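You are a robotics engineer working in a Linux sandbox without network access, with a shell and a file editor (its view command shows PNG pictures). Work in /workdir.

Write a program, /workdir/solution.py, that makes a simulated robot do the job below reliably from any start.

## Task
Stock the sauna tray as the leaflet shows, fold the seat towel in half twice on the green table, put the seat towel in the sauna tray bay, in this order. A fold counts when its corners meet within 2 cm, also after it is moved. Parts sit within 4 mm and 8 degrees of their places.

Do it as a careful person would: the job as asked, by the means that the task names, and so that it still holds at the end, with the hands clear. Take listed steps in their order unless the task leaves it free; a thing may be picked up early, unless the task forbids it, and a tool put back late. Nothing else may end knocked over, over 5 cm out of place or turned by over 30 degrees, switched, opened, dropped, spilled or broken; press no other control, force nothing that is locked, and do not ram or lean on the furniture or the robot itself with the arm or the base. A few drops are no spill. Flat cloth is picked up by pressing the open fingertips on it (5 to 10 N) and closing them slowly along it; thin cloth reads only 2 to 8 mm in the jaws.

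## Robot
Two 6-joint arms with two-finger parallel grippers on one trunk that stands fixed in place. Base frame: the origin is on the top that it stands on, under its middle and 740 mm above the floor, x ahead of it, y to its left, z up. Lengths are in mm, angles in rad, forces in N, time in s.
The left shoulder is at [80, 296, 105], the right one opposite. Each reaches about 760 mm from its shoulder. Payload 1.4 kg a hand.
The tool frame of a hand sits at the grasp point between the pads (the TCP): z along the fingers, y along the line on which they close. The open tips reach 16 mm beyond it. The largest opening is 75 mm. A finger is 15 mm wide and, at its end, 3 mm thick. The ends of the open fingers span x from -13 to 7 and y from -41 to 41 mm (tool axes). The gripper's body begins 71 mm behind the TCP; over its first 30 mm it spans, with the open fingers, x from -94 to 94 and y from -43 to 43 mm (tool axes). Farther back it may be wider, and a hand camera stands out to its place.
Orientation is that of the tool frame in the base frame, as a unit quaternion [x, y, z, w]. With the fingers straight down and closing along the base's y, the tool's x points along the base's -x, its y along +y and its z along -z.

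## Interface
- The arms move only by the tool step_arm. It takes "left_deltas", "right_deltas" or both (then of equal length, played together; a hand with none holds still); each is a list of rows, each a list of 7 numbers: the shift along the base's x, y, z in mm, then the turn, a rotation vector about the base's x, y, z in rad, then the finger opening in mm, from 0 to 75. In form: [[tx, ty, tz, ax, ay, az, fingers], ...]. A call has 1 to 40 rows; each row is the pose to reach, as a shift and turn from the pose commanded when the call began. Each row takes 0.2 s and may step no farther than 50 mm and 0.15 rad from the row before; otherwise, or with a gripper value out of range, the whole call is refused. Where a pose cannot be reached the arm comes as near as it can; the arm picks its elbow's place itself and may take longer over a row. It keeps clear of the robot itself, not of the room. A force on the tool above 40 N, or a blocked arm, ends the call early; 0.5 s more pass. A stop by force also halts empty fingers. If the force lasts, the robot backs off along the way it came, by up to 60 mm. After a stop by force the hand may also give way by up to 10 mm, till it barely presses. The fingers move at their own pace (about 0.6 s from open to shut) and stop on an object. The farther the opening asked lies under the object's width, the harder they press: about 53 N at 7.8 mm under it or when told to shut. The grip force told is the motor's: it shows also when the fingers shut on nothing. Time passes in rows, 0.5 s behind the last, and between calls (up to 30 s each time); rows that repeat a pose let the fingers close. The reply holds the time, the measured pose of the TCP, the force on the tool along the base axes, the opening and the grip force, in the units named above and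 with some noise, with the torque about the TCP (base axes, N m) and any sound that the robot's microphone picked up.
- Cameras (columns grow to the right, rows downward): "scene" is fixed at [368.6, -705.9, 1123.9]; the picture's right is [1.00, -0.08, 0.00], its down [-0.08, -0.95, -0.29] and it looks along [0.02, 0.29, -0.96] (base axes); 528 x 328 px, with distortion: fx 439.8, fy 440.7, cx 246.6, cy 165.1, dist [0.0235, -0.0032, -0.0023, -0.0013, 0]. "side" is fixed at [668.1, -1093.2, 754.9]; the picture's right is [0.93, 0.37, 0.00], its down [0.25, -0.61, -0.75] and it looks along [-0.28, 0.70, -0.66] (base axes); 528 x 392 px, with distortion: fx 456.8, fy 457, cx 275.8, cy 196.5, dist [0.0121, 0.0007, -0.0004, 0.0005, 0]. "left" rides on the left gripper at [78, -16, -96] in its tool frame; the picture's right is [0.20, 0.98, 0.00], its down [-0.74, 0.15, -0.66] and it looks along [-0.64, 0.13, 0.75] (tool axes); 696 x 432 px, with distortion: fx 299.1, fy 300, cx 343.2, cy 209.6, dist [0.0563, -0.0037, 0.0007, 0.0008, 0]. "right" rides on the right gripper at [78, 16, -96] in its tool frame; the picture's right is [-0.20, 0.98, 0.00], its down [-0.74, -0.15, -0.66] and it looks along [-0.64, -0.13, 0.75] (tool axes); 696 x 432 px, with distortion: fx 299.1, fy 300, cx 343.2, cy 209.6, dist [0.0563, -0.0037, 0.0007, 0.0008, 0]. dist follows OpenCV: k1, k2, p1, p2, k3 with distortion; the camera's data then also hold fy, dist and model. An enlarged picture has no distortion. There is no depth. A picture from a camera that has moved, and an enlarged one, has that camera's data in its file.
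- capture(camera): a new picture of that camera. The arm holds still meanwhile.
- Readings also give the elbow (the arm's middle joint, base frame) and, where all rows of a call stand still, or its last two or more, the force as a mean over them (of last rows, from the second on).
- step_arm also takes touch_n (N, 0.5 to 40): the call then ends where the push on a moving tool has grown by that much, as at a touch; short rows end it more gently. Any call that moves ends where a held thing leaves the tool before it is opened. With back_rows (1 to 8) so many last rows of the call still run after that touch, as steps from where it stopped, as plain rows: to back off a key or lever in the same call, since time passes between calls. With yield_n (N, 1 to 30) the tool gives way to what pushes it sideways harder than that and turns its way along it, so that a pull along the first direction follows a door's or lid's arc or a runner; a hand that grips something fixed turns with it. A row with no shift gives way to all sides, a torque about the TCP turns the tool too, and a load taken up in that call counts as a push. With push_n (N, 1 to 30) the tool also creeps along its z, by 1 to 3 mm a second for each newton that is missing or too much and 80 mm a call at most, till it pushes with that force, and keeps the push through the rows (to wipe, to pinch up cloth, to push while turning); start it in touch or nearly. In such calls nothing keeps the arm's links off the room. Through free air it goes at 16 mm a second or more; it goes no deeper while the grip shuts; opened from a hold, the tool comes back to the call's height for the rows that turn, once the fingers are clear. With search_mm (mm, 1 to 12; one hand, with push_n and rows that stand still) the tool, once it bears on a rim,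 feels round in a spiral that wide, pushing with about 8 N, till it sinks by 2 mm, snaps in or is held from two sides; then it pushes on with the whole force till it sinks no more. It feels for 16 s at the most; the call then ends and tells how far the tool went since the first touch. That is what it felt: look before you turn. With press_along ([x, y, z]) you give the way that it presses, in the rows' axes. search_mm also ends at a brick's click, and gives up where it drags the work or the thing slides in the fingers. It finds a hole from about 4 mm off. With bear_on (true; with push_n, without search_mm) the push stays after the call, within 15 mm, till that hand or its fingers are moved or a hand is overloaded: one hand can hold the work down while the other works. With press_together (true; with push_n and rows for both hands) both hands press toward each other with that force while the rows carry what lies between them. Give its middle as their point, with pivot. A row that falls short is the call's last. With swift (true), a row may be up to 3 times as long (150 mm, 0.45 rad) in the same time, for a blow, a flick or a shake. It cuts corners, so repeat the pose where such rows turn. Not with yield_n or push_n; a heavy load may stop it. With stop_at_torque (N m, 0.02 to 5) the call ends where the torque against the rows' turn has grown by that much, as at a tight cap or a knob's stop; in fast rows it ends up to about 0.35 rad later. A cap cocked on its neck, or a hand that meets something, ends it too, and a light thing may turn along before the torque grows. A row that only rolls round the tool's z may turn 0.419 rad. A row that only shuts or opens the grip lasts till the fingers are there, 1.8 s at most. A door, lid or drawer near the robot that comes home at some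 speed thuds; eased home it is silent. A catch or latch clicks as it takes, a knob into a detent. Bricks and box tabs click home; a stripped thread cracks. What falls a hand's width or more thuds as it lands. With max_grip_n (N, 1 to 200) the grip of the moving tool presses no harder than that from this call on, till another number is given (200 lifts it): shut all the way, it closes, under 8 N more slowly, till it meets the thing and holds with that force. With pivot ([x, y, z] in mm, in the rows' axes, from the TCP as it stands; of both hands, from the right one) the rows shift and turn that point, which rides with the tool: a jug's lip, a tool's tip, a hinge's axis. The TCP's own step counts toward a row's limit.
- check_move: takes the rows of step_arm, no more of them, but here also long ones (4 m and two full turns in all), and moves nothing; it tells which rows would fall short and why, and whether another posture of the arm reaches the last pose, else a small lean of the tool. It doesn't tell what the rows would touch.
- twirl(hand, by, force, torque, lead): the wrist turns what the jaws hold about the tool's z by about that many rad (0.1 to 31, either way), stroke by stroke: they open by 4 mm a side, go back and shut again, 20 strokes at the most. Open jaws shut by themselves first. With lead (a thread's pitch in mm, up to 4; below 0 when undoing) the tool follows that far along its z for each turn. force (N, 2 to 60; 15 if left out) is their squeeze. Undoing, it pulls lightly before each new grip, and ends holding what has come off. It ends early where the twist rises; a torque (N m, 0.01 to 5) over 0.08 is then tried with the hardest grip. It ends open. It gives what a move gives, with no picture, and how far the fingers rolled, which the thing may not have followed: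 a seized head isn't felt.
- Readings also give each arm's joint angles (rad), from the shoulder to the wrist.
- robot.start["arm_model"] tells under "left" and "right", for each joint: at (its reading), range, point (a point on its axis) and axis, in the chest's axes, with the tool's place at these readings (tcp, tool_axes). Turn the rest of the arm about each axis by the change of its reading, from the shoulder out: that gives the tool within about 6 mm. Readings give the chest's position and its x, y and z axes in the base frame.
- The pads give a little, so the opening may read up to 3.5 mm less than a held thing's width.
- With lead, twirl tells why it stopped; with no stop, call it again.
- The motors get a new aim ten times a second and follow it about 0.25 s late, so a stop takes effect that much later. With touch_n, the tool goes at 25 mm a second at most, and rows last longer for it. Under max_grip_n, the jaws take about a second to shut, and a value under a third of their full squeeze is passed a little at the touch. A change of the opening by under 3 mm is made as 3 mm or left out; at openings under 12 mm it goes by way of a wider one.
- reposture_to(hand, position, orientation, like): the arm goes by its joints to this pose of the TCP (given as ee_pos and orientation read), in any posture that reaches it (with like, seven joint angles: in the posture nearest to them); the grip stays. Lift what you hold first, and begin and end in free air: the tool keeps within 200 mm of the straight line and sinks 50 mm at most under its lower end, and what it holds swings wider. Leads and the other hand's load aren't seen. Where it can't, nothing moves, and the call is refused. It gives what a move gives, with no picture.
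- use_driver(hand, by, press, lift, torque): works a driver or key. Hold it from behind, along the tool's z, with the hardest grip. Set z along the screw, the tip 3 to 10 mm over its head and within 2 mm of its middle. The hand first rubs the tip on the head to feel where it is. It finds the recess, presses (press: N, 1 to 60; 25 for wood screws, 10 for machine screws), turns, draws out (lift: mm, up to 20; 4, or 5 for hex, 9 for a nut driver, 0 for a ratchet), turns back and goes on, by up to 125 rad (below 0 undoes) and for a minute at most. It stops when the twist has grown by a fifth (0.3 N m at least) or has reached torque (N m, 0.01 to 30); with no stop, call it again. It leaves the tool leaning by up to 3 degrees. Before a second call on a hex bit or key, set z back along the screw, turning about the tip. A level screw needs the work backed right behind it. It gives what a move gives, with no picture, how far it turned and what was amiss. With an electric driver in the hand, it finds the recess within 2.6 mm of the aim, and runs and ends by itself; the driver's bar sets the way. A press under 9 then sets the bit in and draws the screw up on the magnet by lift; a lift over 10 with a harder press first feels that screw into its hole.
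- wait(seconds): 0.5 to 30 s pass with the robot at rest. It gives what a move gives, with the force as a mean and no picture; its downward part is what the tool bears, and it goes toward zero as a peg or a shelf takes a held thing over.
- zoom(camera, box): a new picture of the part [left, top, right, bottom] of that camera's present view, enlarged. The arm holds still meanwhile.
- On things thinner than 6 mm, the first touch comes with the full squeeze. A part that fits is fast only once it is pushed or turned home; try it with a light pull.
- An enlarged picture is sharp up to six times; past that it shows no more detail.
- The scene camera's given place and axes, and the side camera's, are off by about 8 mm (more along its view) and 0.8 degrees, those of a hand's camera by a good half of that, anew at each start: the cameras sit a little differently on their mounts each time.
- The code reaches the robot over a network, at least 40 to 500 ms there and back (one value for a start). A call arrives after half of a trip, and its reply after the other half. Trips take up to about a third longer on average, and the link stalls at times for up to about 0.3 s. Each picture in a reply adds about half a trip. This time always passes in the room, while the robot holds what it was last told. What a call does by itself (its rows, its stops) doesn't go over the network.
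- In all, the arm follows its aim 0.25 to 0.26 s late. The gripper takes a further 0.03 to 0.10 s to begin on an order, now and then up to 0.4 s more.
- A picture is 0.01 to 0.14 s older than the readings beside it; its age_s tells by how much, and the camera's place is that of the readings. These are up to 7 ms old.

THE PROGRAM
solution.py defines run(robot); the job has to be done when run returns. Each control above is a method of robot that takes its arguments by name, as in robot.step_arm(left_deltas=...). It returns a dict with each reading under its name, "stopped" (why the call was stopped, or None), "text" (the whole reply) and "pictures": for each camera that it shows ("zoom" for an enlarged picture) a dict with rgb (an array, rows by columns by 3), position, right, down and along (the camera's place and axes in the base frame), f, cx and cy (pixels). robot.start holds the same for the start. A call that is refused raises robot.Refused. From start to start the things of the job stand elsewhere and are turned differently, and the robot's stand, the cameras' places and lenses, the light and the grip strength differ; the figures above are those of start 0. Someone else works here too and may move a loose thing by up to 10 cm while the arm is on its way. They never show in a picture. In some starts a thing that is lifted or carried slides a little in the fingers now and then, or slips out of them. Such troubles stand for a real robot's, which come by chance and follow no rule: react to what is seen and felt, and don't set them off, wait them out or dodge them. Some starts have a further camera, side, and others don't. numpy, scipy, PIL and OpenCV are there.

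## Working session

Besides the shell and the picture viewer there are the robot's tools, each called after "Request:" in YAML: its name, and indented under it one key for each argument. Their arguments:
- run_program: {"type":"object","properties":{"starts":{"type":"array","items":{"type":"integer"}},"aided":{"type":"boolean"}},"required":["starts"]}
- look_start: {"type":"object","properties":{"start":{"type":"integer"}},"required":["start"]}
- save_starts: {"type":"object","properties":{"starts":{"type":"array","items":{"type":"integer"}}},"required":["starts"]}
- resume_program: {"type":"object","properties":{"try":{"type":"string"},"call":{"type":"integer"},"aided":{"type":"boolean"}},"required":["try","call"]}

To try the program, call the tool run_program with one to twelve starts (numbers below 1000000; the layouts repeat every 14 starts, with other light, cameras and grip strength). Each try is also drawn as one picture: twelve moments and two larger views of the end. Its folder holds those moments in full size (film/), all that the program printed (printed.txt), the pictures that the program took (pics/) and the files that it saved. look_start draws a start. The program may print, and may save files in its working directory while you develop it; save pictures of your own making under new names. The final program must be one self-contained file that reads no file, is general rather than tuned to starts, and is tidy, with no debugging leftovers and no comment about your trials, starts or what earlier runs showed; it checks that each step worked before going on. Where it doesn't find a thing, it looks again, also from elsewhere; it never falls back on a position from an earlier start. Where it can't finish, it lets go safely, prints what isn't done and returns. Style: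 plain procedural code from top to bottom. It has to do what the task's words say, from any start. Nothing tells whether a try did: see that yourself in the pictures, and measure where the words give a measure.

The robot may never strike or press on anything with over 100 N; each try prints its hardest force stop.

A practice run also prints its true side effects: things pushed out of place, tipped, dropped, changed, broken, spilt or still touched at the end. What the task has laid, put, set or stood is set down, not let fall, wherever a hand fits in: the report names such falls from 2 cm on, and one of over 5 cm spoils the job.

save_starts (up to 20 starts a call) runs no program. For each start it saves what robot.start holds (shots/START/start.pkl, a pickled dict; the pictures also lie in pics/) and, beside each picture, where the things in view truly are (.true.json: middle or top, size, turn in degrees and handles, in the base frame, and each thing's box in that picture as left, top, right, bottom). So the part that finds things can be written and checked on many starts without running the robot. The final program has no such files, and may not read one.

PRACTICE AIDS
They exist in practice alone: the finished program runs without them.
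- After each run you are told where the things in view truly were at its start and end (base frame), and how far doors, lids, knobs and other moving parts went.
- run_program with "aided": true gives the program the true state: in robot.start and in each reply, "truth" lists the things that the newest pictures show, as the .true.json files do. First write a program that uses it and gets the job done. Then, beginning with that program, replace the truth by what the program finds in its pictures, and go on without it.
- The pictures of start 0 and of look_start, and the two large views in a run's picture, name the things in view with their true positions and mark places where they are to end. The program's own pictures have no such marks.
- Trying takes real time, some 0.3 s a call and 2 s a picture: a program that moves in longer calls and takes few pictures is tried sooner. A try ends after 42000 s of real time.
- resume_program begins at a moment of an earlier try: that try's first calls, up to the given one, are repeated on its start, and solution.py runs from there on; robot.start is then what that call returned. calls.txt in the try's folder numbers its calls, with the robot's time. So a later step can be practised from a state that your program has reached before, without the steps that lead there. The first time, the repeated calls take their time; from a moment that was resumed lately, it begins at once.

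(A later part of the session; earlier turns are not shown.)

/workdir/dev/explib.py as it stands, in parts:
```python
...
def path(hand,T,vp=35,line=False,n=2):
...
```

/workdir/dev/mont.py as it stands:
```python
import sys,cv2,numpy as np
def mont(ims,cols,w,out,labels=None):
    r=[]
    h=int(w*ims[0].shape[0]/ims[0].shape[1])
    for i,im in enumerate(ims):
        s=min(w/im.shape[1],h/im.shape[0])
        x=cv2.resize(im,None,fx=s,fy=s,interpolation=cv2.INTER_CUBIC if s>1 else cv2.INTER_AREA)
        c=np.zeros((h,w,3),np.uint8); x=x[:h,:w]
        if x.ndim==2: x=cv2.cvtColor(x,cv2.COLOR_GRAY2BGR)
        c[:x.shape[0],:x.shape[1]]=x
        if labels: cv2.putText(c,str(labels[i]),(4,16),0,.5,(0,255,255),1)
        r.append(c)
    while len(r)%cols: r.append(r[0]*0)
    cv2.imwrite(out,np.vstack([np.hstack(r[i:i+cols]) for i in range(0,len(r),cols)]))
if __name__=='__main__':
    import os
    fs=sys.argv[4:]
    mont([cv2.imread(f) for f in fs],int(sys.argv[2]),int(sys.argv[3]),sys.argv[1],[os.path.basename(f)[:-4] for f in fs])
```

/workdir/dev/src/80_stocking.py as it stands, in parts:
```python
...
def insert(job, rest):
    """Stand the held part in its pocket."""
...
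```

```bash
cd /workdir && cat dev/src/80_stocking.py
```

```text
# ---------------------------------------------------------------- stocking the tray

GRIP_FORCE = 55
POCKET_DEPTH = TRAY_SIZE[2] - TRAY_FLOOR
PRESS = {"push_n": 7, "press_along": [0, 0, -1]}


def share_in_sight(view, thing, pose):
    return in_sight(view, project(view, apply(pose, thing.skin[:, :3]))).mean()


def sight(job, view, name):
    """A loose part's pose in a view, or None if it is not near where it was. In deep shade its outline has to do."""
    part, pose = PARTS[name], job.poses[name]
    view = hide_parts(job, view, pose)
    doubt = resting_doubt(part, pose, 4, 0.1) + doubt_about(pose, view.pose, 1, 0.003)
    outlined, _, share = fit_edges(view, part, pose, pose, doubt, 7)
    by_outline = SimpleNamespace(pose=outlined, share=share, colour=colour_scores(view, part, outlined[None])[0])
    found = max(by_outline, locate(view, part, pose, doubt), key=merit)
    other = found.share < 0.55 and find_near(job, view, name, middle_of(part, pose), 40)
    if other and other.share > 0.55 and merit(other) > max(merit(found) + 0.2, 1.1):
        return other.pose
    return found.pose if found.share > 0.62 or (merit(found) > 0.7 and found.colour > 0.15) else None


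def park(job, hand):
    if abs(joints_now(job, hand) - PARKED[hand]).max() > 0.05:
        travel(job, hand, PARKED[hand])


def face(job, hand, point, near, far):
    """Take a hand's camera to a nearby view of the point, as much from above as can be."""
    outward = (point - arm_foot(hand)) * [1, 1, 0]
    point = point + unit(outward) * max(95 - norm(outward), 0)
    postures = viewpoints(job, hand, point, near, far, point + 40 * grid([-1, 1], [-1, 1], [-1, 1]) if norm(outward) < 220 else None)
    slant = true_links(job, hand, postures)[3][:, 2, 2]
    effort = abs(postures - joints_now(job, hand)).sum(1) + abs(postures[:, 4:] - [np.pi / 2, 0]).sum(1) + 3 * slant
    effort += job.rng.uniform(0, 0.6, len(effort))
    travel(job, hand, postures[effort.argmin()])


def forget(job, name):
    job.hints.append(middle_of(PARTS[name], job.poses.pop(name)))


def check_parts(job, camera):
    """Forget the places of loose parts that should be in the camera's view and are not."""
    view = look(job, camera)
    for name, pose in list(job.poses.items()):
        close = norm(pose[:3, 3] - view.pose[:3, 3]) < 1.8 * view.pose[2, 3]
        if name not in job.stocked and close and share_in_sight(hide_parts(job, view, pose), PARTS[name], pose) > 0.7:
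            found = sight(job, view if camera in SIDE else look(job, camera, around(PARTS[name], pose, 30)), name)
            if found is None:
                forget(job, name)
            elif camera in SIDE:
                job.poses[name] = found


def check_tray(job):
    """Look whether the tray, with what stands in it, has been moved."""
    park(job, "right")
    tray = find_tray(job)
    if norm(around(TRAY, tray, 0) - around(TRAY, job.tray, 0), axis=1).max() > 12:
        job.tray, change = level(tray), level(tray) @ inv(job.tray)
        job.poses.update({name: change @ job.poses[name] for name in job.stocked})


def search(job, name):
    """Check tray and parts with the scene camera, and look for what is missing, also from the hand."""
    check_tray(job)
    check_parts(job, "scene")
    if len(job.poses) < len(PARTS):
        find_parts(job, "scene")
    tour = [(0.9, 480), (-0.9, 450), (1.6, 300), (0.2, 480), (0.7, 300), (-0.7, 300), (-0.4, 500), (0, 280)]
    for count in range(18):
        if len(job.poses) < len(PARTS) and tour:
            if not job.hints or (count > 1 and count % 2):
                bearing, reach = tour.pop()
                job.hints.append(arm_foot("right") * [1, 1, 0] + reach * turn(2, bearing)[:3, 0])
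            face(job, "right", job.hints.pop(), 240, 360)
            find_parts(job, "right", max(1.03 - 0.04 * count, 0.87))
    job.hints = []
    if name not in job.poses:
        check_pocket(job, name)
    if name not in job.poses:
        raise Trouble(f"the {name} is not to be seen")


def look_over(job, name):
    """Check the loose parts from above the named one, and look anew for those that are not in their places."""
    if len(job.poses) < len(PARTS):
        search(job, name)
    for _ in range(3):
        face(job, "right", middle_of(PARTS[name], job.poses[name]), 230, 300)
        known = len(job.poses)
        check_parts(job, "right")
        if len(job.poses) < known:
            find_parts(job, "right")
        if len(job.poses) >= known and name in job.poses:
            return
        search(job, name)


def load_pose(job):
    return tool_now(job, "right") @ job.load.held


def tool_for(job, pose):
    """The tool's pose that gives the held part this pose."""
    return pose @ inv(job.load.held)


def slid(job):
    """How far the held part is thought to have slid in the fingers."""
    return norm(middle_of(PARTS[job.load.name], job.load.held) - middle_of(PARTS[job.load.name], job.load.taken))


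def agreement(view, part, pose, doubt, reach):
    """How well the view's edges and colours bear out that the part is close to this pose."""
    pose, _, share = fit_edges(view, part, pose, pose, doubt, reach)
    return share + colour_scores(view, part, pose[None])[0] + edge_scores(view, outline(view, part, pose), pose[None], 1)[0]


def see_load(job):
    """Note how far the held part has slid down and turned in the fingers, if its ends and colours clearly show that."""
    part, tool, pose = PARTS[job.load.name], tool_now(job, "right"), load_pose(job)
    view = hide_parts(job, look(job, "right"), pose)
    view.scale = view.lens[0, 0] / 130
    x, z, angle = grid(np.r_[0:5, -4:0], np.r_[0:5, -4:0], [0, -0.03, 0.03]).T
    moves = [shift(x, 0, z) @ turn(1, angle)]
    length, angle = grid(np.arange(7, 57, 1.5), np.arange(-0.35, 0.36, 0.025)).T
    for down in [-tool[2, :3], job.load.down][:1 + (-tool[2, :3] @ job.load.down < 0.95)]:
        moves.append(shift(*np.outer(unit(down * [1, 0, 1]), length)) @ turn(1, angle))
    poses, edges = tool @ np.vstack(moves) @ job.load.held, outline(view, part, pose)
    ends = edges[abs(edges[:, 3:] @ job.load.held[1, :3]) > 0.6]
    far = project(view, apply(pose, ends[:, :3]))[:, 1] < project(view, middle_of(part, pose)[None])[0, 1]
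    scores = colour_scores(view, part, poses, 2) + sum(edge_scores(view, end, poses, 1.5) for end in (ends[far], ends[~far]) if len(end))
    if scores.max() > scores[:len(x)].max() + 0.15:
        job.load.held = inv(tool) @ poses[scores.argmax()]
    job.load.down = -tool[2, :3]


def lower(job, hand, *goals, step=3.5):
    """Go gently through these poses till the hand meets something. Tells whether it did."""
    return play(job, paced({hand: straight(job, hand, *goals)}, step), touch_n=7) is not None


def lift(job, height, step=12):
    follow(job, {"right": straight(job, "right", raised(tool_now(job, "right"), height))}, step)


def stand_off(job, plan, opening):
    """How far back from its grasp, and how wide open, the hand can arrive without coming close to the part."""
    lengths, openings = np.arange(55, 116, 10), np.minimum(opening + np.array([0, 10, 20]), 75)
    path = joints_for(job, "right", backed_off(plan.pick, lengths))
    rooms = np.array([clearance(job, "right", path, wide, solids_but(job)) for wide in openings])
    rooms = np.minimum(rooms, 3 * np.minimum.accumulate(rooms, 1))
    i, j = np.unravel_index((np.minimum(rooms, 25) - 0.05 * lengths - 0.1 * openings[:, None]).argmax(), rooms.shape)
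    return path[j], openings[i]


def take(job, plan):
    """Grasp a part and lift it. A posture in which that fails is barred for the next plans."""
    name, part, opening = plan.name, PARTS[plan.name], min(plan.width + PICK_PLAY, 75)
    job.poses[name] = plan.pick @ inv(plan.grasp)
    job.barred.append(joints_for(job, "right", plan.pick))
    travel(job, "right", *stand_off(job, plan, opening))
    pose = sight(job, look(job, "right"), name)
    if pose is None or norm(around(part, pose, 0) - around(part, job.poses[name], 0), axis=1).max() > 14:
        forget(job, name)
        raise Trouble(f"the {name} is no longer where it was")
    away = norm((tool_now(job, "right") - plan.pick)[:3, 3])
    follow(job, {"right": straight(job, "right", *backed_off(pose @ plan.grasp, [away - 6, 45]))}, 12)
    follow(job, {"right": straight(job, "right", pose @ plan.grasp)}, 10, {"right": opening})
    settle(job, "right", pose @ plan.grasp, 1.5, 2)
    if norm((tool_now(job, "right") - pose @ plan.grasp)[:3, 3]) > 7:
        let_go(job, opening)
        raise Trouble(f"the hand did not get down to the {name}")
    set_fingers(job, "right", [0] * 3, max_grip_n=GRIP_FORCE)
    tool = tool_now(job, "right")
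    held = shift(0, -middle_of(part, inv(tool) @ pose)[1], 0) @ inv(tool) @ pose
    job.load = SimpleNamespace(name=name, width=plan.width, held=held, taken=held, down=-tool[2, :3])
    if not holding(job):
        let_go(job, opening)
        raise Trouble(f"the fingers missed the {name}")
    del job.poses[name], job.barred[-1]
    lift(job, 38)
    see_load(job)


def let_go(job, opening):
    """Open the fingers and draw them back till they are clear, or as far as there is room."""
    job.load = None
    set_fingers(job, "right", [min(opening, 75)] * 2)
    lengths = np.arange(0, 121, 5)
    path = joints_for(job, "right", backed_off(tool_now(job, "right"), lengths))
    room = clearance(job, "right", path, gap(job, "right"), solids_but(job))
    usable = np.cumprod((joint_room(path) > -0.02) & ((lengths <= 55) | (room > 2)))
    gain = np.minimum(room, 18) + np.minimum(lengths, 55) - 0.03 * lengths
    follow(job, {"right": path[:max(2, np.where(usable, gain, -np.inf).argmax() + 1)]}, 12)


def nudge(job, name):
    """Slide a part that can't be grasped where it is."""
    tool, way = plan_nudge(job, name)
    travel(job, "right", joints_for(job, "right", raised(tool, 35)), 3)
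    lower(job, "right", tool, shift(0, 0, -8) @ tool)
    play(job, paced({"right": straight(job, "right", way @ tool_now(job, "right"))}, 5), **PRESS)
    job.poses[name] = way @ job.poses[name]
    lift(job, 35)


def carry(job, goal):
    """Bring the held part over a pose, high enough to allow for its sliding down on the way, and look at it there."""
    part = PARTS[job.load.name]
    points = apply(job.load.held, np.vstack([part.skin[::7, :3], part.pieces[0][::19]]))
    height, lean = grid([58, 46, 34, 22, 14], [0, 0.15, 0.3]).T
    tool = tool_for(job, goal)
    outward = shift(*tool[:3, 3]) @ turn(2, heading(tool[:3, 3] - arm_foot("right")))
    postures = joints_for(job, "right", shift(0, 0, height) @ outward @ turn(1, -lean) @ inv(outward) @ tool)
    room = clearance(job, "right", postures, job.load.width, solids_but(job), np.c_[points, np.full(len(points), 2)])
    best = (np.minimum(room, 16) + 0.2 * height - 10 * lean).argmax()
    points = np.vstack([points, points - tool[2, :3] * np.clip(room[best] - 12, 0, 25)])
    travel(job, "right", postures[best], load=np.c_[points, np.full(len(points), 2)])
    see_load(job)


def set_down(job, rest):
    """Put the held part on the table."""
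    carry(job, rest)
    lower(job, "right", *tool_for(job, shift(0, 0, [20, -15 - slid(job)]) @ rest), step=4)
    job.poses[job.load.name] = flattened(job, job.load.name, load_pose(job))
    let_go(job, job.load.width + PICK_PLAY)


def see_tray(job):
    """The tray's pose as the hand's camera sees it, past any part that it holds."""
    view = hide_parts(job, look(job, "right"))
    for piece in PARTS[job.load.name].pieces if job.load else []:
        hide(view, apply(load_pose(job), piece))
    doubt = doubt_about(job.tray, view.pose, 1.5, 0.005) + resting_doubt(TRAY, job.tray, 1.5, 0.008)
    tray, _, share = fit_edges(view, TRAY, job.tray, job.tray, doubt, 7)
    if share < 0.3 and in_sight(view, project(view, apply(tray, TRAY.edges[:, :3]))).sum() > 80:
        raise Trouble("the tray is no longer where it was")
    return tray


def tipped(part, side, stages):
    """Poses of a part over its seat as it leans towards a corner.

    A stage gives the share of the lean, how far the corner is inside the walls, and how far under the rim.
    """
    lean = np.cross([0, 0, 1], side * (0.2 if part.round else np.minimum(4.5 / part.size, 0.17)))
    corner = side * part.size / 2
    poses = [to_pose([*corner - inset * side + [0, 0, POCKET_DEPTH - sunk], *share * lean]) for share, inset, sunk in stages]
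    return poses @ shift(*-corner)


def roomiest_sides(job, seated):
    """The corners towards which the held part can lean over its pocket, those with the most room first."""
    part = PARTS[job.load.name]
    sides = rings([(1, 0)], 8) if part.round else grid([-1, 1], [-1, 1], [0])
    tools = tool_for(job, seated @ [tipped(part, side, [(1, 4, -6), (1, -4, 4)]) for side in sides])
    top = apply(job.load.held, part.pieces[0][part.pieces[0][:, 2] > 40])
    room = clearance(job, "right", joints_for(job, "right", tools), job.load.width, solids_but(job), np.c_[top, 0 * top[:, 0]]).min(1)
    return sides[np.argsort(-room)][:(room > min(room.max() - 1, 6)).sum()]


def tip_in(job, seat, side):
    """Dip the held part into its pocket by a corner, draw it against the walls, right it and lower it.

    Gives how deep it went in, or 0 if it strayed from the pocket.
    """
    part, seated = PARTS[job.load.name], job.tray @ seat
    high, low, dipped = tipped(part, side, [(1, 4.5, -11), (1, 4.5, -5), (1, 4.5, 13)])
    if not lower(job, "right", tool_for(job, seated @ high), step=5):
        seated = see_tray(job) @ seat
        lower(job, "right", *tool_for(job, seated @ [low, dipped]), step=3)
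    beyond = POCKET_DEPTH - apply(inv(seated) @ load_pose(job), side[None] * part.size / 2)[0, 2] - 3.5
    felt = beyond * (beyond < 4)
    job.load.held = inv(tool_now(job, "right")) @ shift(0, 0, felt) @ load_pose(job)
    stages = [(1, 1, 3), (1, -3, 3), (1, -6, 3.5), *np.linspace((0.8, -6, 4), (0, -6, 6), 6), (0, -4, 7), (0, -2, 7), (0, -1, 7)]
    poses = tool_for(job, shift(0, 0, felt - beyond) @ seated @ tipped(part, side, stages))
    play(job, {"right": reachable(job, "right", poses)}, touch_n=22)
    for drop, step in ((7, 2), (32, 3.5), (14, 3.5)):
        lower(job, "right", shift(0, 0, -drop) @ tool_now(job, "right"), step=step)
        *aside, height = (inv(seated) @ load_pose(job))[:3, 3]
        if norm(aside) > 9 or not 4 < height < POCKET_DEPTH - 5:
            break
    return (POCKET_DEPTH - height) * (norm(aside) < 9)


def seat_merits(job, name, tray):
    """How well the hand's camera shows the part standing in its pocket of a tray with this pose, and standing on the rim."""
    part, pose, merits = PARTS[name], tray @ inv(job.tray) @ job.poses[name], []
    view = hide_parts(job, look(job, "right", around(part, pose, 45)), job.poses[name])
    view.floor, view.scale = TRAY_SIZE[2] + 2, view.lens[0, 0] / norm((pose - view.pose)[:3, 3])
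    for height in (0, POCKET_DEPTH):
        stance = shift(0, 0, height) @ pose
        merits.append(agreement(view, part, stance, doubt_about(stance, stance, (2.5, 2.5, 1.5), 0.02), 6))
    return merits


def check_pocket(job, name):
    """Look at a part's pocket, from up to three places, and note whether the part stands in it."""
    job.poses[name], merits = pocket_pose(job, name), []
    for reach in (200, 260, 320):
        face(job, "right", middle_of(PARTS[name], job.poses[name]), reach, reach + 60)
        merits.append(seat_merits(job, name, job.tray))
        if max(merits[-1]) < 1.0:
            merits[-1] = np.maximum(merits[-1], seat_merits(job, name, see_tray(job)))
        seated, perched = np.mean(merits, 0)
        if seated > max(1.0, perched + 0.15) or seated < 0.4:
            break
    job.stocked = [other for other in job.stocked if other != name]
    if seated > max(0.8, perched):
        job.stocked.append(name)
    else:
        del job.poses[name]


def insert(job, rest):
    """Stand the held part in its pocket."""
    name, seat = job.load.name, inv(job.tray) @ rest
    if not slid(job):
        carry(job, shift(0, 0, POCKET_DEPTH) @ rest)
    for attempt in range(4):
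        if slid(job) > 6:
            raise Trouble(f"the {name} has slid in the fingers")
        sides = roomiest_sides(job, job.tray @ seat)
        if tip_in(job, seat, sides[attempt % len(sides)]) > POCKET_DEPTH - 8:
            job.poses[name] = pocket_pose(job, name)
            let_go(job, job.load.width + RELEASE_PLAY)
            return check_pocket(job, name)
        lift(job, max(TRAY_SIZE[2] - load_pose(job)[2, 3], 0) + 14, 8)
    raise Trouble(f"the {name} does not go into its pocket")


def note_slip(job):
    """A bottle that slips may stay caught by its cap; anything else has fallen where the hand is."""
    part = PARTS[job.load.name]
    if part.round and 15 < gap(job, "right") < job.load.width:
        job.load.held = job.load.held @ shift(0, 0, inv(job.load.held)[2, 3] - part.size[2] - 3)
        job.load.width, job.load.taken = gap(job, "right") + 1, job.load.held @ shift(0, 0, 8)
    else:
        job.hints.append(middle_of(part, load_pose(job)) * [1, 1, 0])
        job.load = None
        set_fingers(job, "right", [gap(job, "right") + 8])


def recover(job, name):
    """After trouble, get the hand clear, put down what it holds, and look at everything again."""
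    over_pocket = job.load and norm((load_pose(job) - pocket_pose(job, job.load.name))[:2, 3]) < 60
    if job.load and not holding(job):
        note_slip(job)
    for height in (40, 20):
        higher = joints_for(job, "right", raised(tool_now(job, "right"), height))
        if tool_now(job, "right")[2, 3] < 140 and joint_room(higher) > 0:
            play(job, paced({"right": np.array([joints_now(job, "right"), higher])}, 10))
    if job.load:
        plan = plan_move(job, job.load.name, [part_solid(job.load.name, pocket_pose(job, job.load.name))], job.load.held)
        if not np.isfinite(plan.score):
            raise Trouble(f"there is no place to put down the {job.load.name}")
        set_down(job, plan.rest)
    elif over_pocket:
        check_pocket(job, name)
    search(job, name)


def stock(job, name):
    """Get a part into its pocket, by way of other moves if need be."""
    troubles, troubled = [], False
    for _ in range(40):
        try:
            if troubled:
                recover(job, name)
            if name not in job.stocked:
                look_over(job, name)
            if name not in job.stocked:
                plan, troubled = plan_step(job, name), False
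                if not np.isfinite(plan.score):
                    nudge(job, name)
                    raise Trouble(f"the hand has no way to take the {name} where it was")
                take(job, plan)
                (insert if plan.pocket else set_down)(job, plan.rest)
        except SETBACKS as trouble:
            troubles.append(str(trouble))
            if troubles.count(str(trouble)) > (9 if "in the fingers" in str(trouble) else 4):
                raise
            print(f"Trying again: {trouble}.")
            troubled = True
        if name in job.stocked:
            return
    raise Trouble(f"the {name} could not be stocked")
```

```bash
cd /workdir && awk '{c[$4]++} END{for(k in c) print k,c[k]}' runs/082_start170/calls.txt; awk 'NR>300{printf "%s%s ", (NR%20==0?"\n["$1" "$2"]":""), substr($4,1,1)}' runs/082_start170/calls.txt; echo; ls runs/082_start170/pics/*.png | wc -l; sed -n '1,195p' dev/src/60_survey.py
```

```text
zoom 332
step_arm 220
capture 121
s z s c s c s s s c z c z z z c z z z 
[320 479.3]z z z z z z z z z s s c s c s s s s c z 
[340 505.3]c z z z c z z z z z z z z z z z z s s c 
[360 519.6]c z z z z z s s c z c z z z c z z z z z 
[380 534.2]z z z z z z z s s c c z z z z s s c z c 
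[400 557.3]z z z c z z z z z z z z z z z z s s c s 
[420 574.2]c s s s s s s c s s s z c z s c z c z z 
[440 598.6]z c z z z z z z z z z z z z z z s s c z 
[460 612.0]z z z z s c z z z z s c z z z z s c z z 
[480 628.1]z z z z s c z z z s c z z z z s c z z z 
[500 644.1]z z s c z z z z z z s c z z z z z s c z 
[520 664.9]z z z z z s z c z s c z c z z z c z z z 
[540 681.6]z z z z z z z z z z z s s c s c s s s s 
[560 740.6]c z c z z z c z z z z z z z z z z z z z 
[580 749.0]z s s c z z z z s c z z z z s c z z z z 
[600 769.9]s c z z z z z z s c z z z z s c z z z z 
[620 786.3]z z s c z z z z z z s c z z z z s c z z 
[640 805.0]z z z s c z z z z z z s z c z s c z c z 
[660 827.9]z z c z z z z z z z z z z z 
457


# ---------------------------------------------------------------- finding things

PARKED = {"right": np.array([-2.3, -0.2, 1.4, 1.0, 1.57, 0.0]), "left": np.array([0.75, -0.85, 1.8, 1.3, 1.57, 0.0])}
HEADINGS = np.arange(24) * np.pi / 12


def level(pose):
    """The pose set upright on the table."""
    return shift(pose[0, 3], pose[1, 3], 0) @ turn(2, heading(pose[:3, 0]))


def middle_of(thing, pose):
    return apply(pose, np.array([[0, 0, thing.size[2] / 2]]))[..., 0, :]


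def around(thing, pose, margin):
    """The corners of a box that encloses the thing with a margin."""
    return apply(pose, grid([-1, 1], [-1, 1], [-1, 1]) * (thing.size / 2 + margin) + [0, 0, thing.size[2] / 2])


def resting_doubt(thing, pose, sideways, yaw):
    return doubt_about(pose, shift(*middle_of(thing, pose)), (sideways, sideways, 0.8), (0.006, 0.006, yaw))


def distinct(thing, poses, scores, spacing, count):
    """The best few of the poses that differ from one another by the spacing or more."""
    poses, chosen = poses[np.argsort(-scores)], []
    while len(poses) and len(chosen) < count:
        chosen.append(poses[0])
        poses = poses[norm(around(thing, poses, 0) - around(thing, poses[0], 0), axis=2).max(1) > spacing]
    return chosen


def merit(found):
    return found.colour + found.share


def hide_parts(job, view, behind=None):
    """Mask the known parts, or only those that stand nearer to the camera than the given pose."""
    covered = SimpleNamespace(**vars(view))
    covered.hidden = view.hidden.copy()
    for name, pose in job.poses.items():
        if behind is None or norm((pose - view.pose)[:2, 3]) < norm((behind - view.pose)[:2, 3]) - 1:
            for piece in PARTS[name].pieces:
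                hide(covered, apply(pose, piece))
    return covered


def find_tray(job):
    """The tray's pose as the scene camera sees it."""
    view = look(job, "scene")
    centre = unproject(view, cv2.minMaxLoc(cv2.GaussianBlur(likeness(view, "tray"), (0, 0), 20))[3], 0)
    x, y, yaw = grid(np.arange(-75, 76, 15), np.arange(-75, 76, 15), HEADINGS).T
    poses = shift(centre[0] + x, centre[1] + y, 0) @ turn(2, yaw)
    pose = poses[colour_scores(view, TRAY, poses, 3).argmax()]
    view = hide_parts(job, look(job, "scene", around(TRAY, pose, 40)))
    found = locate(view, TRAY, pose, doubt_about(pose, view.pose, 6, 0.012) + resting_doubt(TRAY, pose, 12, 0.08))
    if found.share < 0.55:
        raise Trouble("the tray is not to be seen")
    return found.pose


def note_room(job, view):
    """Add what the view shows of the table's top and of the wall at its edge."""
    green = cv2.morphologyEx(np.uint8((likeness(view, "table") > 0.6) & (view.hidden == 0)), cv2.MORPH_OPEN, np.ones((7, 7)))
    wall = cv2.morphologyEx(np.uint8(likeness(view, "wall") > 0.7) & np.uint8(view.colour[..., 0] > 0.68), cv2.MORPH_OPEN, np.ones((3, 3)))
    pixels = np.argwhere(green - cv2.erode(green, None))[:, ::-1]
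    points = unproject(view, pixels, 0)[:, :2]
    close = (norm(points, axis=1) < 1300) & (norm(points - view.pose[:2, 3], axis=1) < 2.5 * view.pose[2, 3])
    walled = cv2.dilate(wall, np.ones((15, 15)))[pixels[:, 1], pixels[:, 0]] > 0
    job.table = cv2.convexHull(np.vstack([job.table, points[close]]).astype(np.float32))[:, 0]
    job.wall_foot = np.vstack([job.wall_foot, points[close & walled & (norm(points, axis=1) < 850)]])
    if len(job.wall_foot) > 30:
        foot = np.unique(np.round(job.wall_foot / 5), axis=0) * 5
        a, b = foot[np.random.default_rng(0).integers(len(foot), size=(2, 200))]
        across = unit(b - a + 0.1)[:, ::-1] * [1, -1]
        near = abs(foot @ across.T - (a * across).sum(1)) < 10
        dx, dy, x, y = cv2.fitLine(np.float32(foot[near[:, near.sum(0).argmax()]]), cv2.DIST_L2, 0, 0.01, 0.01)[:, 0]
        along = np.array([dx, dy]) * np.sign(dx * y - dy * x)
        job.fixtures["wall"] = solid(shift(x, y, -100) @ turn(2, heading(along)) @ shift(0, 200, 0), (4000, 400, 2000))


def on_table(job, points):
    """How far inside the table's known top the points lie."""
    outward = unit(np.roll(job.table, -1, 0) - job.table)[:, ::-1] * [1, -1]
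    return ((job.table * outward).sum(1) - points[..., :2] @ outward.T).min(-1)


def find_leaflet(job, view):
    x, y, yaw = grid(np.arange(-200, 1100, 30), np.arange(-900, 900, 30), HEADINGS).T
    poses = shift(x, y, 0) @ turn(2, yaw) @ turn(0, LEAFLET_LEAN)
    white = sample(cv2.blur(likeness(view, "paper"), (25, 25)), project(view, middle_of(LEAFLET, poses))[:, None])[:, 0]
    facing = (unit(poses[:, :2, 3] - job.tray[:2, 3]) * unit(poses[:, :2, 1])).sum(1)
    poses = poses[(white > 0.3) & (on_table(job, middle_of(LEAFLET, poses)) > 0) & (facing > 0.3)]
    found = max((locate(view, LEAFLET, pose, resting_doubt(LEAFLET, pose, 15, 0.1))
                 for pose in distinct(LEAFLET, poses, colour_scores(view, LEAFLET, poses, 2), 60, 4)), key=merit, default=None)
    if not found or found.colour < 0.3:
        raise Trouble("the leaflet is not to be seen")
    job.leaflet = found.pose
    job.fixtures["leaflet"] = solid(found.pose @ shift(0, 40, -30), LEAFLET.size + [0, 80, 30])


def stances(part):
    """The ways in which a part can stand or lie with its middle over the origin."""
    lying = [turn(0, np.pi / 2) @ turn(2, k * np.pi / 2) for k in range(1 if part.round else 4 // len(part.turns))]
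    poses = [turn(2, HEADINGS[:24 // len(part.turns)])]
    for T in lying:
        poses.append(shift(0, 0, abs(T[2, :3]) @ part.size / 2) @ turn(2, HEADINGS) @ T @ shift(0, 0, -part.size[2] / 2))
    return np.vstack(poses)


def candidates(job, view, name, places):
    """Likely poses of a part at some of these places, and their scores; upright ones on open table are favoured."""
    part = PARTS[name]
    places = np.c_[places[:, :2], ground(job, places)]
    others = [part_solid(other, pose) for other, pose in job.poses.items() if other != name] + list(job.fixtures.values())
    places = places[distance(np.c_[places + [0, 0, 9], np.zeros(len(places))][:, None], others) > 8]
    alike = np.max([likeness(view, list(COLOURS)[int(i)]) for i in set(part.skin[:, 7])], 0) * (1 - view.hidden)
    poses = (shift(*places.T)[:, None] @ stances(part)).reshape(-1, 4, 4)
    poses = poses[sample(cv2.blur(alike, (3, 3)), project(view, middle_of(part, poses))[:, None])[:, 0] > 0.4]
    poses = poses[np.argsort(-colour_scores(view, part, poses, 8))[:1200]]
    openness = cv2.blur(np.float32(view.bare | view.bay), (int(min(130 * view.scale, 200)),) * 2)
    favour = 0.3 * sample(openness, project(view, middle_of(part, poses))[:, None])[:, 0] + 0.05 * (poses[:, 2, 2] > 0.5)
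    return poses, colour_scores(view, part, poses) + favour


def places_round(point, reach, step):
    offsets = np.arange(-reach, reach + 1, step)
    return grid(point[0] + offsets, point[1] + offsets, [0])


def find_near(job, view, name, point, reach):
    """The best sighting of a part, in any of its stances, within reach of a point, or None."""
    part = PARTS[name]
    poses, scores = candidates(job, view, name, places_round(point, reach, 4 if reach < 30 else 8))
    sightings, stance = [], np.round(poses[:, 2, :3]) @ [1, 2, 3]
    for each in set(stance[scores > scores.max(initial=0) - 0.25]):
        for pose in distinct(part, poses[stance == each], scores[stance == each], 12, 3):
            sightings.append(locate(view, part, pose, resting_doubt(part, pose, 3, 0.12)))
    return max(sightings, key=merit, default=None)


def standing(job, part, found):
    """A sighting's merit; less on the block, whose pockets look like parts."""
    return merit(found) - 0.2 * (ground(job, middle_of(part, found.pose)) > TRAY_FLOOR)


def glimpses(job, views, name):
    """The few poses of a part that are most worth a closer look. Each view comes with the places that it shows."""
    part, sightings = PARTS[name], []
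    poses, scores = map(np.concatenate, zip(*[candidates(job, view, name, spots) for view, spots in views]))
    for pose in distinct(part, poses, scores, 0.7 * part.size[2], 24):
        view = min(views, key=lambda each: norm(each[1] - middle_of(part, pose), axis=1).min())[0]
        sightings.append(locate(hide_parts(job, view, pose), part, pose, resting_doubt(part, pose, 5, 0.15)))
    for view, _ in views:
        view.likeness.clear()
    scores = np.array([standing(job, part, found) - 0.006 * rank for rank, found in enumerate(sightings)])
    return distinct(part, np.array([found.pose for found in sightings]), scores, 1.2 * part.size[2], min((scores > 0.55).sum(), 3))


def find_parts(job, camera, least=1.03):
    """Look all over the table for the parts whose places are not known; a sighting with less than the least merit may be kept as a hint."""
    places = places_round((400, -200), 650, 8)
    places = places[(on_table(job, places) > 0) & (norm(places - arm_foot("right"), axis=1) < 720)]
    whole = hide_parts(job, look(job, camera))
    eye = whole.pose[:3, 3]
    places = places[norm(places - eye, axis=1) < 2.2 * eye[2]]
    pixels = project(whole, places[:, None] + [[0, 0, 20], [0, 0, 40]])
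    busy = sample(likeness(whole, "table") + whole.hidden, pixels, 1).min(1) < 0.3
    busy &= distance(np.c_[places + [0, 0, 20], np.zeros(len(places))][:, None], list(job.fixtures.values())) > 0
    tile_size = whole.size / (4.5 if camera == "scene" else 2)
    tiles, views = np.floor(pixels[:, 0] / tile_size), []
    for tile in np.unique(tiles[busy], axis=0):
        if (tiles[busy] == tile).all(1).sum() > 3:
            spots, rays = places[(tiles == tile).all(1)], unproject(whole, (tile + grid([-0.3, 1.3], [-0.3, 1.3])) * tile_size, 20) - eye
            view = look(job, camera, eye + unit(rays) * norm(spots.mean(0) - eye))
            hide(view, around(LEAFLET, job.leaflet, 5))
            views.append((view, spots))
    for name in reversed(PARTS):
        part, best, best_score = PARTS[name], None, 0
        for glimpse in [] if name in job.poses or not views else glimpses(job, views, name):
            close = hide_parts(job, look(job, camera, around(part, glimpse, 30)), glimpse)
            found = find_near(job, close, name, middle_of(part, glimpse), 16)
            if found and standing(job, part, found) > best_score:
                best, best_score = found.pose, standing(job, part, found)
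            if best_score > 1.28:
                break
        if best_score > least:
            job.poses[name] = best
        elif best_score > 0.72:
            job.hints.append(middle_of(part, best))
```

View /workdir/runs/082_start170/film.png

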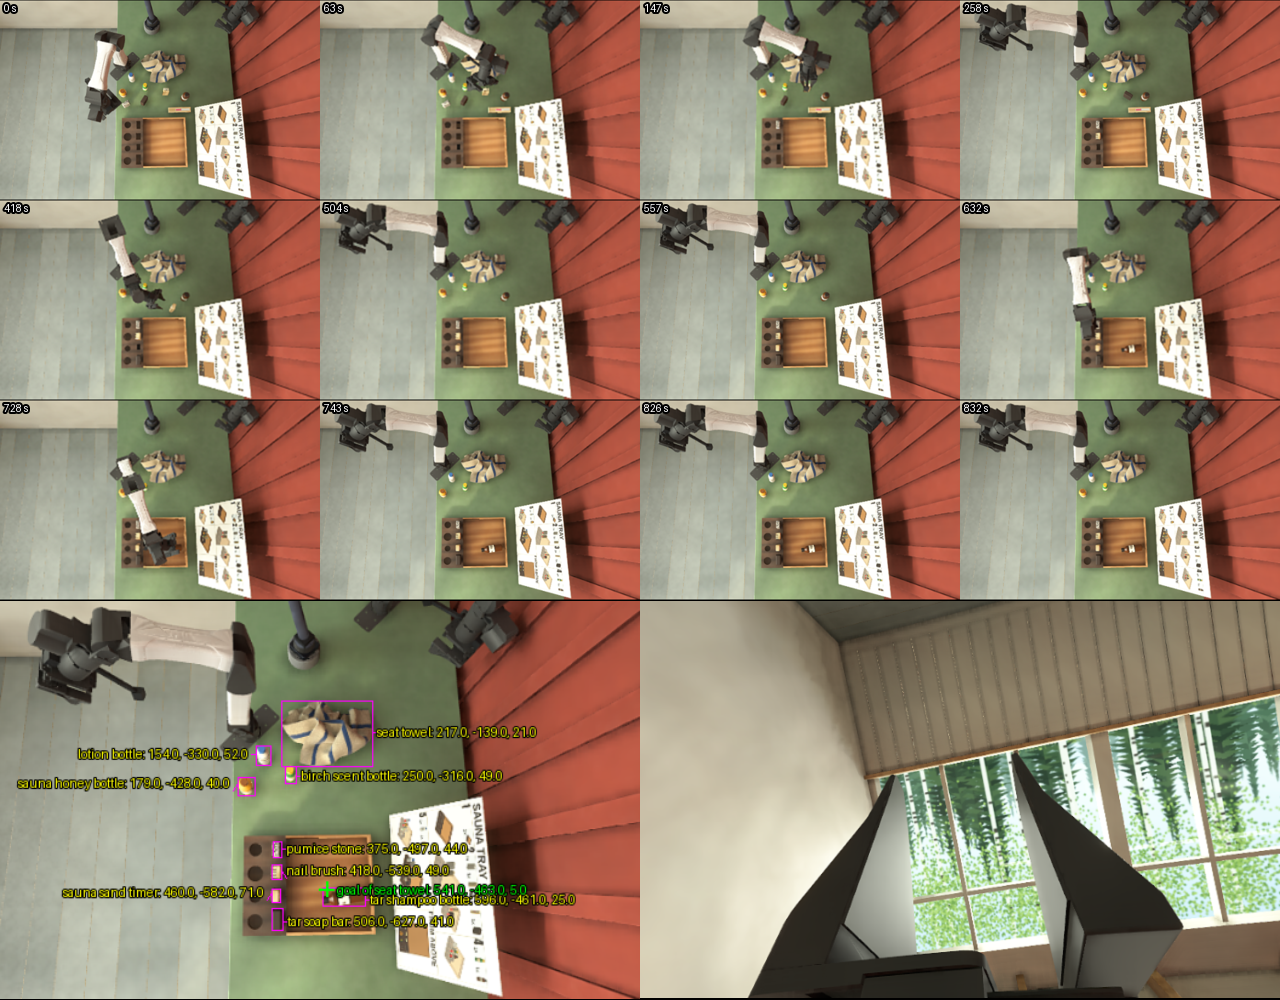

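```bash
cd /workdir && ls runs/082_start170/pics | grep -v zoom | grep png | tr '\n' ' ' | cut -c1-2500; echo; ls runs/082_start170/pics | grep -c true; cat runs/082_start170/pics/$(ls runs/082_start170/pics | grep "right.json" | tail -n 1) | cut -c1-600; awk 'NR>285 && NR<345{printf "%s:%s ", $1, substr($4,1,1)}' runs/082_start170/calls.txt; dmesg 2>/dev/null | tail -n 3
```

```text
000_left.png 000_right.png 000_scene.png 000_side.png 001_scene.png 002_left.png 003_right.png 005_left.png 007_right.png 011_scene.png 013_scene.png 014_scene.png 039_scene.png 066_right.png 069_right.png 075_right.png 077_right.png 080_right.png 092_right.png 093_right.png 106_right.png 112_right.png 119_right.png 126_scene.png 128_scene.png 136_scene.png 151_right.png 153_right.png 158_right.png 161_right.png 164_right.png 175_right.png 178_right.png 184_right.png 189_right.png 196_scene.png 198_scene.png 207_right.png 209_right.png 215_right.png 217_right.png 219_right.png 230_right.png 233_right.png 238_right.png 240_right.png 246_right.png 248_right.png 253_right.png 261_scene.png 263_scene.png 268_scene.png 283_right.png 286_right.png 291_right.png 293_right.png 298_right.png 301_right.png 306_right.png 308_right.png 315_right.png 317_right.png 322_right.png 324_right.png 328_right.png 340_right.png 343_right.png 347_scene.png 349_scene.png 353_scene.png 368_right.png 370_right.png 376_scene.png 378_scene.png 382_scene.png 397_right.png 398_right.png 406_scene.png 408_scene.png 412_scene.png 427_right.png 428_right.png 435_scene.png 437_scene.png 441_scene.png 456_right.png 458_right.png 465_right.png 471_right.png 474_scene.png 476_scene.png 480_scene.png 497_right.png 504_right.png 510_right.png 516_right.png 525_right.png 530_right.png 536_right.png 543_right.png 551_right.png 558_right.png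 568_right.png 571_scene.png 573_scene.png 577_scene.png 594_right.png 597_right.png 602_scene.png 604_scene.png 608_scene.png 625_right.png 631_right.png 637_right.png 643_right.png 651_right.png 658_right.png 666_right.png 674_right.png 680_right.png 687_right.png 696_right.png 700_scene.png 702_scene.png 706_scene.png 

0
{"position": [296.8, -545.9, 188.1], "right": [0.8152, 0.5739, 0.0788], "down": [0.0736, -0.2376, 0.9685], "along": [0.5746, -0.7837, -0.236], "f": 299.1, "cx": 343.2, "cy": 209.6, "fy": 300.0, "dist": [0.0563, -0.0037, 0.0007, 0.0008, 0], "model": "radial", "age_s": 0.019}
286:s 287:c 288:s 289:c 290:s 291:s 292:c 293:s 294:s 295:s 296:s 297:s 298:s 299:s 300:z 301:s 302:z 303:s 304:c 305:s 306:c 307:s 308:s 309:s 310:c 311:z 312:c 313:z 314:z 315:z 316:c 317:z 318:z 319:z 320:z 321:z 322:z 323:z 324:z 325:z 326:z 327:z 328:z 329:s 330:s 331:c 332:s 333:c 334:s 335:s 336:s 337:s 338:c 339:z 340:c 341:z 342:z 343:z 344:c 
```

```bash
cd /workdir && sed -n '1,20p;62,400p' dev/src/30_vision.py; grep -n "tar bottle" -A3 dev/src/20_things.py; grep -n "^COLOURS" -A22 dev/src/20_things.py
```

```text
# ---------------------------------------------------------------- pictures

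def patches(mask, size):
    """The mask's separate patches that are at least so many pixels wide, numbered from 1."""
    return cv2.connectedComponents(cv2.morphologyEx(np.uint8(mask), cv2.MORPH_OPEN, np.ones((size, size))), connectivity=4)[1]


def bare_table(rgb, colour):
    """The pixels of the table: its green, and the glare or shade into which that fades without an edge."""
    red, blue, light = cv2.split(colour)
    shade = np.minimum(light, 0)
    green = (red + blue < 0.24 - 0.08 * shade) & (red < 0.12 - 0.08 * shade) & (rgb[..., 0] < 240)
    slopes = np.gradient(cv2.GaussianBlur(colour * np.float32([2, 2, 1]), (0, 0), 1.2), axis=(0, 1))
    labels = patches(norm(np.dstack(slopes), axis=2) < 0.03, 5)
    share = np.bincount(labels.ravel(), green.ravel()) / np.bincount(labels.ravel())
    return green | (labels > 0) & (share[labels] > 0.4)


def sample(image, pixels, outside=0):
    if not pixels.size:
        return np.zeros(pixels.shape[:-1] + image.shape[2:])
    rows = pixels.reshape(-1, pixels.shape[-2], 2).astype(np.float32)
    values = [cv2.remap(image, block, None, cv2.INTER_LINEAR, borderValue=(outside,) * 4)
              for block in np.split(rows, range(30000, len(rows), 30000))]
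    return np.concatenate(values).reshape(pixels.shape[:-1] + image.shape[2:])


def hide(view, points):
    """Mark the picture as covered by the convex body with these vertices."""
    local = apply(inv(view.pose), points)
    if (local[:, 2] > 5).sum() > 2:
        hull = cv2.convexHull(np.clip(to_pixels(view, local[local[:, 2] > 5]), -30000, 30000).astype(np.int32))
        cv2.fillConvexPoly(view.hidden, hull, 1)
        cv2.polylines(view.hidden, [hull], True, 1, 3)


def bay_pixels(view, tray):
    """The pixels that show the bare floor of the tray's bay."""
    floor = SimpleNamespace(pose=view.pose, lens=view.lens, hidden=np.zeros_like(view.hidden))
    hide(floor, apply(tray, grid(*np.outer(BAY_SIZE, [-0.5, 0.5]), [TRAY_FLOOR]) + [*BAY_MIDDLE, 0]))
    wood = (floor.hidden > view.hidden) & (likeness(view, "tray") > 0.4)
    if not wood.any():
        return wood
    return wood & (norm((view.colour - np.median(view.colour[wood], 0)) / [0.16, 0.16, 0.42], axis=2) < 1)


def in_sight(view, pixels):
    return sample(view.hidden.astype(np.float32), pixels, 1) < 0.01


def roughness(view):
    """From 0 to 1, how speckled or ribbed the picture is within a few millimetres of each pixel."""
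    light = np.uint8(np.clip(128 + 60 * view.colour[..., 2], 0, 255))
    size = 2 * int(min(4.5 * view.scale, 12)) + 1
    ripple = cv2.medianBlur(cv2.absdiff(light, cv2.medianBlur(light, size)), size)
    return np.clip((ripple.astype(np.float32) - 1) / 3, 0, 1)


def likeness(view, name):
    """From 0 to 1, how much each pixel looks like the named colour in any light or shade."""
    if name not in view.likeness:
        target = np.array(COLOURS[name], np.float32)
        spread = 0.07 + 0.22 * norm(target[:2] - GREY)
        off = (view.colour - target) / np.float32([spread, spread, 0.5])
        off[..., 2] *= np.where((off[..., 2] < 0) & (target[2] > 0.2), 0.7, 1)
        if norm(target[:2] - GREY) < 0.2:
            off[..., 0] *= np.where(off[..., 0] > 0, 0.5, 1)
        view.likeness[name] = 1 / (1 + ((off ** 2).sum(2) / 3) ** 2)
        if name in ROUGH and view.scale > 0.9:
            view.likeness[name] *= 1 - 0.6 * abs(roughness(view) - ROUGH[name])
        if name in PALE:
            view.likeness[name] = np.maximum(view.likeness[name], np.float32(0.7) * (view.rgb[..., :2].min(2) > 243))
        if name != "tray":
            view.likeness[name][view.bay] *= 0.3
    return view.likeness[name]


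def colour_scores(view, thing, poses, thinning=1):
    """For each pose, how well the thing's colours are found inside its outline and not round it."""
    if not 0 < len(poses) <= 200:
        blocks = [colour_scores(view, thing, poses[i:i + 200], thinning) for i in range(0, len(poses), 200)]
        return np.concatenate([np.zeros(0), *blocks])
    skin = thing.skin[np.random.default_rng(0).permutation(len(thing.skin))[::thinning]]
    colours = skin[:, 7].astype(int)
    maps = {i: likeness(view, list(COLOURS)[i]) for i in set(colours)}
    local = inv(view.pose) @ poses
    points = apply(local, skin[:, :3])
    pixels = to_pixels(view, points)
    normals = skin[:, 3:6] @ np.swapaxes(local[:, :3, :3], 1, 2)
    facing = np.maximum(-(normals * unit(points)).sum(-1), 0) * skin[:, 6]
    seen = facing * in_sight(view, pixels)
    areas = np.array([(0.4 * facing + 0.6 * seen)[:, colours == i].sum(1) + 1 for i in maps])
    matches = np.array([(sample(maps[i], pixels[:, colours == i]) * seen[:, colours == i]).sum(1) for i in maps])
    inside = (matches / areas ** 0.6).sum(0) / (areas ** 0.4).sum(0)

    outward = rings([(1, 0)], 12)[:, :2]
    extreme = np.take_along_axis(pixels, (pixels @ outward.T).argmax(1)[..., None], 1)
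    margin = np.sqrt(thinning ** 0.5 * skin[:, 6].mean()) * view.lens[0, 0] / np.maximum(points[:, :1, 2:], 20)
    ring = extreme + margin * outward
    ring = np.hstack([ring + share * (np.roll(ring, 1, 1) - ring) for share in (0, 0.25, 0.5, 0.75)])
    same = np.max(list(maps.values()), 0) * (1 - view.hidden) * np.float32(1 - 0.7 * view.bare)
    return inside - 0.6 * sample(same, ring, 0.2).mean(1)


def outline(view, thing, pose):
    """Rows of point and direction, in the thing's frame, along the edges that it shows in the view."""
    if thing.edges is not None:
        return thing.edges
    local = inv(view.pose) @ pose
    flat = [to_pixels(view, apply(local, piece)).astype(np.float32) for piece in thing.pieces]
    hulls = [cv2.convexHull(pixels, returnPoints=False)[:, 0] for pixels in flat]
    rows = []
    for i, piece in enumerate(thing.pieces):
        loop = piece[np.r_[hulls[i], hulls[i][0]]]
        along = np.r_[0, np.cumsum(norm(np.diff(to_pixels(view, apply(local, loop)), axis=0), axis=1))]
        at = np.linspace(0, along[-1], 120 if i == 0 else 40, endpoint=False)
        points = np.stack([np.interp(at, along, axis) for axis in loop.T], 1)
        directions = unit(np.diff(loop, axis=0))[np.searchsorted(along, at, "right") - 1]
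        others = [flat[j][hulls[j]] for j in range(len(flat)) if j != i]
        free = [all(cv2.pointPolygonTest(other, (float(u), float(v)), True) < -1 for other in others)
                for u, v in to_pixels(view, apply(local, points))]
        rows.append(np.c_[points, directions][free])
    rows = np.vstack(rows)
    return rows[apply(pose, rows[:, :3])[:, 2] > view.floor]


def edge_pixels(view, edges, pose):
    """The edges' pixels and their unit directions along and across."""
    pixels = project(view, apply(pose, edges[:, :3]))
    along = unit(project(view, apply(pose, edges[:, :3] + 0.1 * edges[:, 3:])) - pixels)
    return pixels, along, along[:, ::-1] * [1, -1]


def edge_scores(view, edges, poses, blur):
    """For poses close to the first, how well their edges fall on the picture's."""
    image = cv2.GaussianBlur(np.log(view.rgb + 12), (0, 0), blur)
    gx, gy = blur * cv2.Sobel(image, -1, 1, 0), blur * cv2.Sobel(image, -1, 0, 1)
    xx, xy, yy = (gx * gx).sum(2), (gx * gy).sum(2), (gy * gy).sum(2)
    field = np.dstack([xx - yy, 2 * xy]) * ((1 - view.hidden) / (xx + yy + 0.3))[..., None]
    angle = 2 * heading(edge_pixels(view, edges, poses[0])[2])
    found = sample(field, project(view, apply(poses, edges[:, :3])))
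    return (found[..., 0] @ np.cos(angle) + found[..., 1] @ np.sin(angle)) / len(edges)


def fit_edges(view, thing, pose, expected, doubt, reach):
    """Move a pose till the thing's edges lie on the picture's, searching about reach pixels across them.

    Gives the pose, the information that the picture holds about it, and the share of the edges
    in sight that was found.
    """
    length = 2 if thing.edges is not None else np.clip(3 * view.scale, 2, 7)
    for width in np.geomspace(reach, 1, 10):
        edges = outline(view, thing, pose)
        pixels, along, across = edge_pixels(view, edges, pose)
        steps = np.arange(-2.5 * width - 1.5, 2.5 * width + 1.6, 0.5)
        lines = pixels[:, None] + across[:, None] * steps[:, None]
        profile = np.mean([sample(view.rgb, lines + k * along[:, None]) for k in np.linspace(-length, length, 7)], 0)
        change, grey = profile[:, 2:] - profile[:, :-2], unit(profile[:, 1:-1] + 8)
        lighter = (change * grey).sum(2, keepdims=True)
        slope = np.hypot(lighter[..., 0], 2 * norm(change - lighter * grey, axis=2)) / np.sqrt(profile.mean((1, 2)) + 10)[:, None]
        before, middle, after = slope[:, :-2], slope[:, 1:-1], slope[:, 2:]
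        peaks = (middle >= before) * (middle >= after) * np.sqrt(middle) * np.exp(-0.5 * (steps[2:-2] / width) ** 2)
        best = np.arange(len(edges)), peaks.argmax(1)
        bend = np.minimum(before[best] - 2 * middle[best] + after[best], -1e-6)
        offset = steps[2:-2][best[1]] + np.clip(0.25 * (before[best] - after[best]) / bend, -0.5, 0.5)
        seen = in_sight(view, lines[:, [0, -1]]).all(1)
        weight = seen * (peaks[best] > 0) * np.minimum(middle[best] / 0.7, 1) ** 2 / (1 + (1.5 * offset / width) ** 2)
        nudged = project(view, apply(pose @ to_pose(np.eye(6) * 1e-4), edges[:, :3]))
        jacobian = ((nudged - pixels) * across).sum(-1).T / 1e-4
        trust = (1 if thing.edges is not None else 0.25 / (1 + (0.5 * view.scale) ** 2)) / width
        information = trust * jacobian.T @ (jacobian * weight[:, None])
        pull = trust * jacobian.T @ (weight * offset) - inv(doubt) @ to_vector(inv(expected) @ pose)
        pose = pose @ to_pose(np.linalg.solve(information + inv(doubt), pull))
    return pose, information, weight.sum() / max(seen.sum(), 20)


def doubt_about(pose, centre, shifts, turns):
    """The covariance, in the pose's frame, of shifts along and turns about the axes of the pose centre."""
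    spread = np.r_[np.broadcast_to(shifts, 3), np.broadcast_to(turns, 3)]
    moves = to_vector(inv(pose) @ centre @ to_pose(np.diag(spread) * 1e-3) @ inv(centre) @ pose) * 1e3
    return moves.T @ moves


DRAWS = np.vstack([np.zeros(6), np.random.default_rng(0).normal(size=(399, 6))])


def match_edges(view, thing, pose, spread):
    """The pose at which the thing's edges fall best on the picture's, among those that the spread (a matrix) allows."""
    for scale, blur in ((1, 4), (0.5, 3), (0.23, 2)):
        poses = pose @ to_pose(scale * np.vstack([np.roll(DRAWS, k, 1) for k in range(3)]) @ spread.T)
        pose = poses[edge_scores(view, thing.edges, poses, blur).argmax()]
    return pose


def locate(view, thing, expected, doubt):
    """Find a thing near its expected pose; doubt is that pose's covariance in its own frame."""
    pose, spread = expected, np.linalg.cholesky(doubt + 1e-10 * np.eye(6))
    for scale in (1.4, 0.7, 0.35, 0.2):
        poses = pose @ to_pose(scale * np.roll(DRAWS, int(scale * 10), 1) @ spread.T)
        cost = (to_vector(inv(expected) @ poses) @ inv(spread).T) ** 2
        pose = poses[(colour_scores(view, thing, poses) - 0.004 * cost.sum(1)).argmax()]
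    if thing.edges is not None:
        pose = match_edges(view, thing, pose, 0.3 * spread)
    pose, information, share = fit_edges(view, thing, pose, expected, doubt + 1e-10 * np.eye(6), 4)
    return SimpleNamespace(pose=pose, information=information, share=share,
                           colour=colour_scores(view, thing, pose[None])[0])
99:    "tar bottle": bottle_part(38, 113, "brown glass", "black", (98.5, -147)),
100-    "birch bottle": bottle_part(29, 98, "green", "yellow", (33, -147)),
101-    "honey bottle": bottle_part(41, 80, "orange", "brown cap", (-30.3, -147)),
102-    "lotion bottle": bottle_part(34, 103, "white", "blue", (-96.5, -147)),
6:COLOURS = {
7-    "table": (0.0, 0.0, 0.0),
8-    "brown glass": (0.5, -0.14, -0.5),
9-    "black": (0.27, 0.17, -0.65),
10-    "white": (0.14, 0.23, 0.6),
11-    "label": (0.17, 0.13, 0.45),
12-    "blue": (-0.29, 0.67, 0.1),
13-    "green": (-0.31, -0.33, -0.2),
14-    "yellow": (0.32, -0.84, 0.17),
15-    "orange": (0.5, -0.74, -0.16),
16-    "brown cap": (0.59, -0.23, -0.25),
17-    "soap": (0.32, 0.09, -0.72),
18-    "wood": (0.26, -0.04, 0.48),
19-    "bristle": (0.2, 0.03, 0.22),
20-    "pink": (0.82, 0.42, 0.33),
21-    "stone": (0.16, 0.19, 0.14),
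22-    "insert": (0.35, 0.1, -0.38),
23-    "tray": (0.49, -0.16, 0.05),
24-    "paper": (0.15, 0.22, 0.7),
25-    "wall": (0.82, 0.09, -0.3),
26-}
27-ROUGH = {"stone": True, "bristle": True, "wood": False}
28-PALE = ("white", "label", "wood", "bristle", "stone", "paper")
```

```bash
cd /workdir && python - <<'EOF'
import sys,cv2
sys.path.insert(0,'dev')
from mont import mont
fs=['368_right','370_right','397_right','398_right','427_right','428_right','456_right','458_right','497_right','504_right','594_right','597_right']
mont([cv2.imread('runs/082_start170/pics/%s.png'%f) for f in fs],3,600,'tmp/m.png',fs)
EOF
```

```text
(no output)
```

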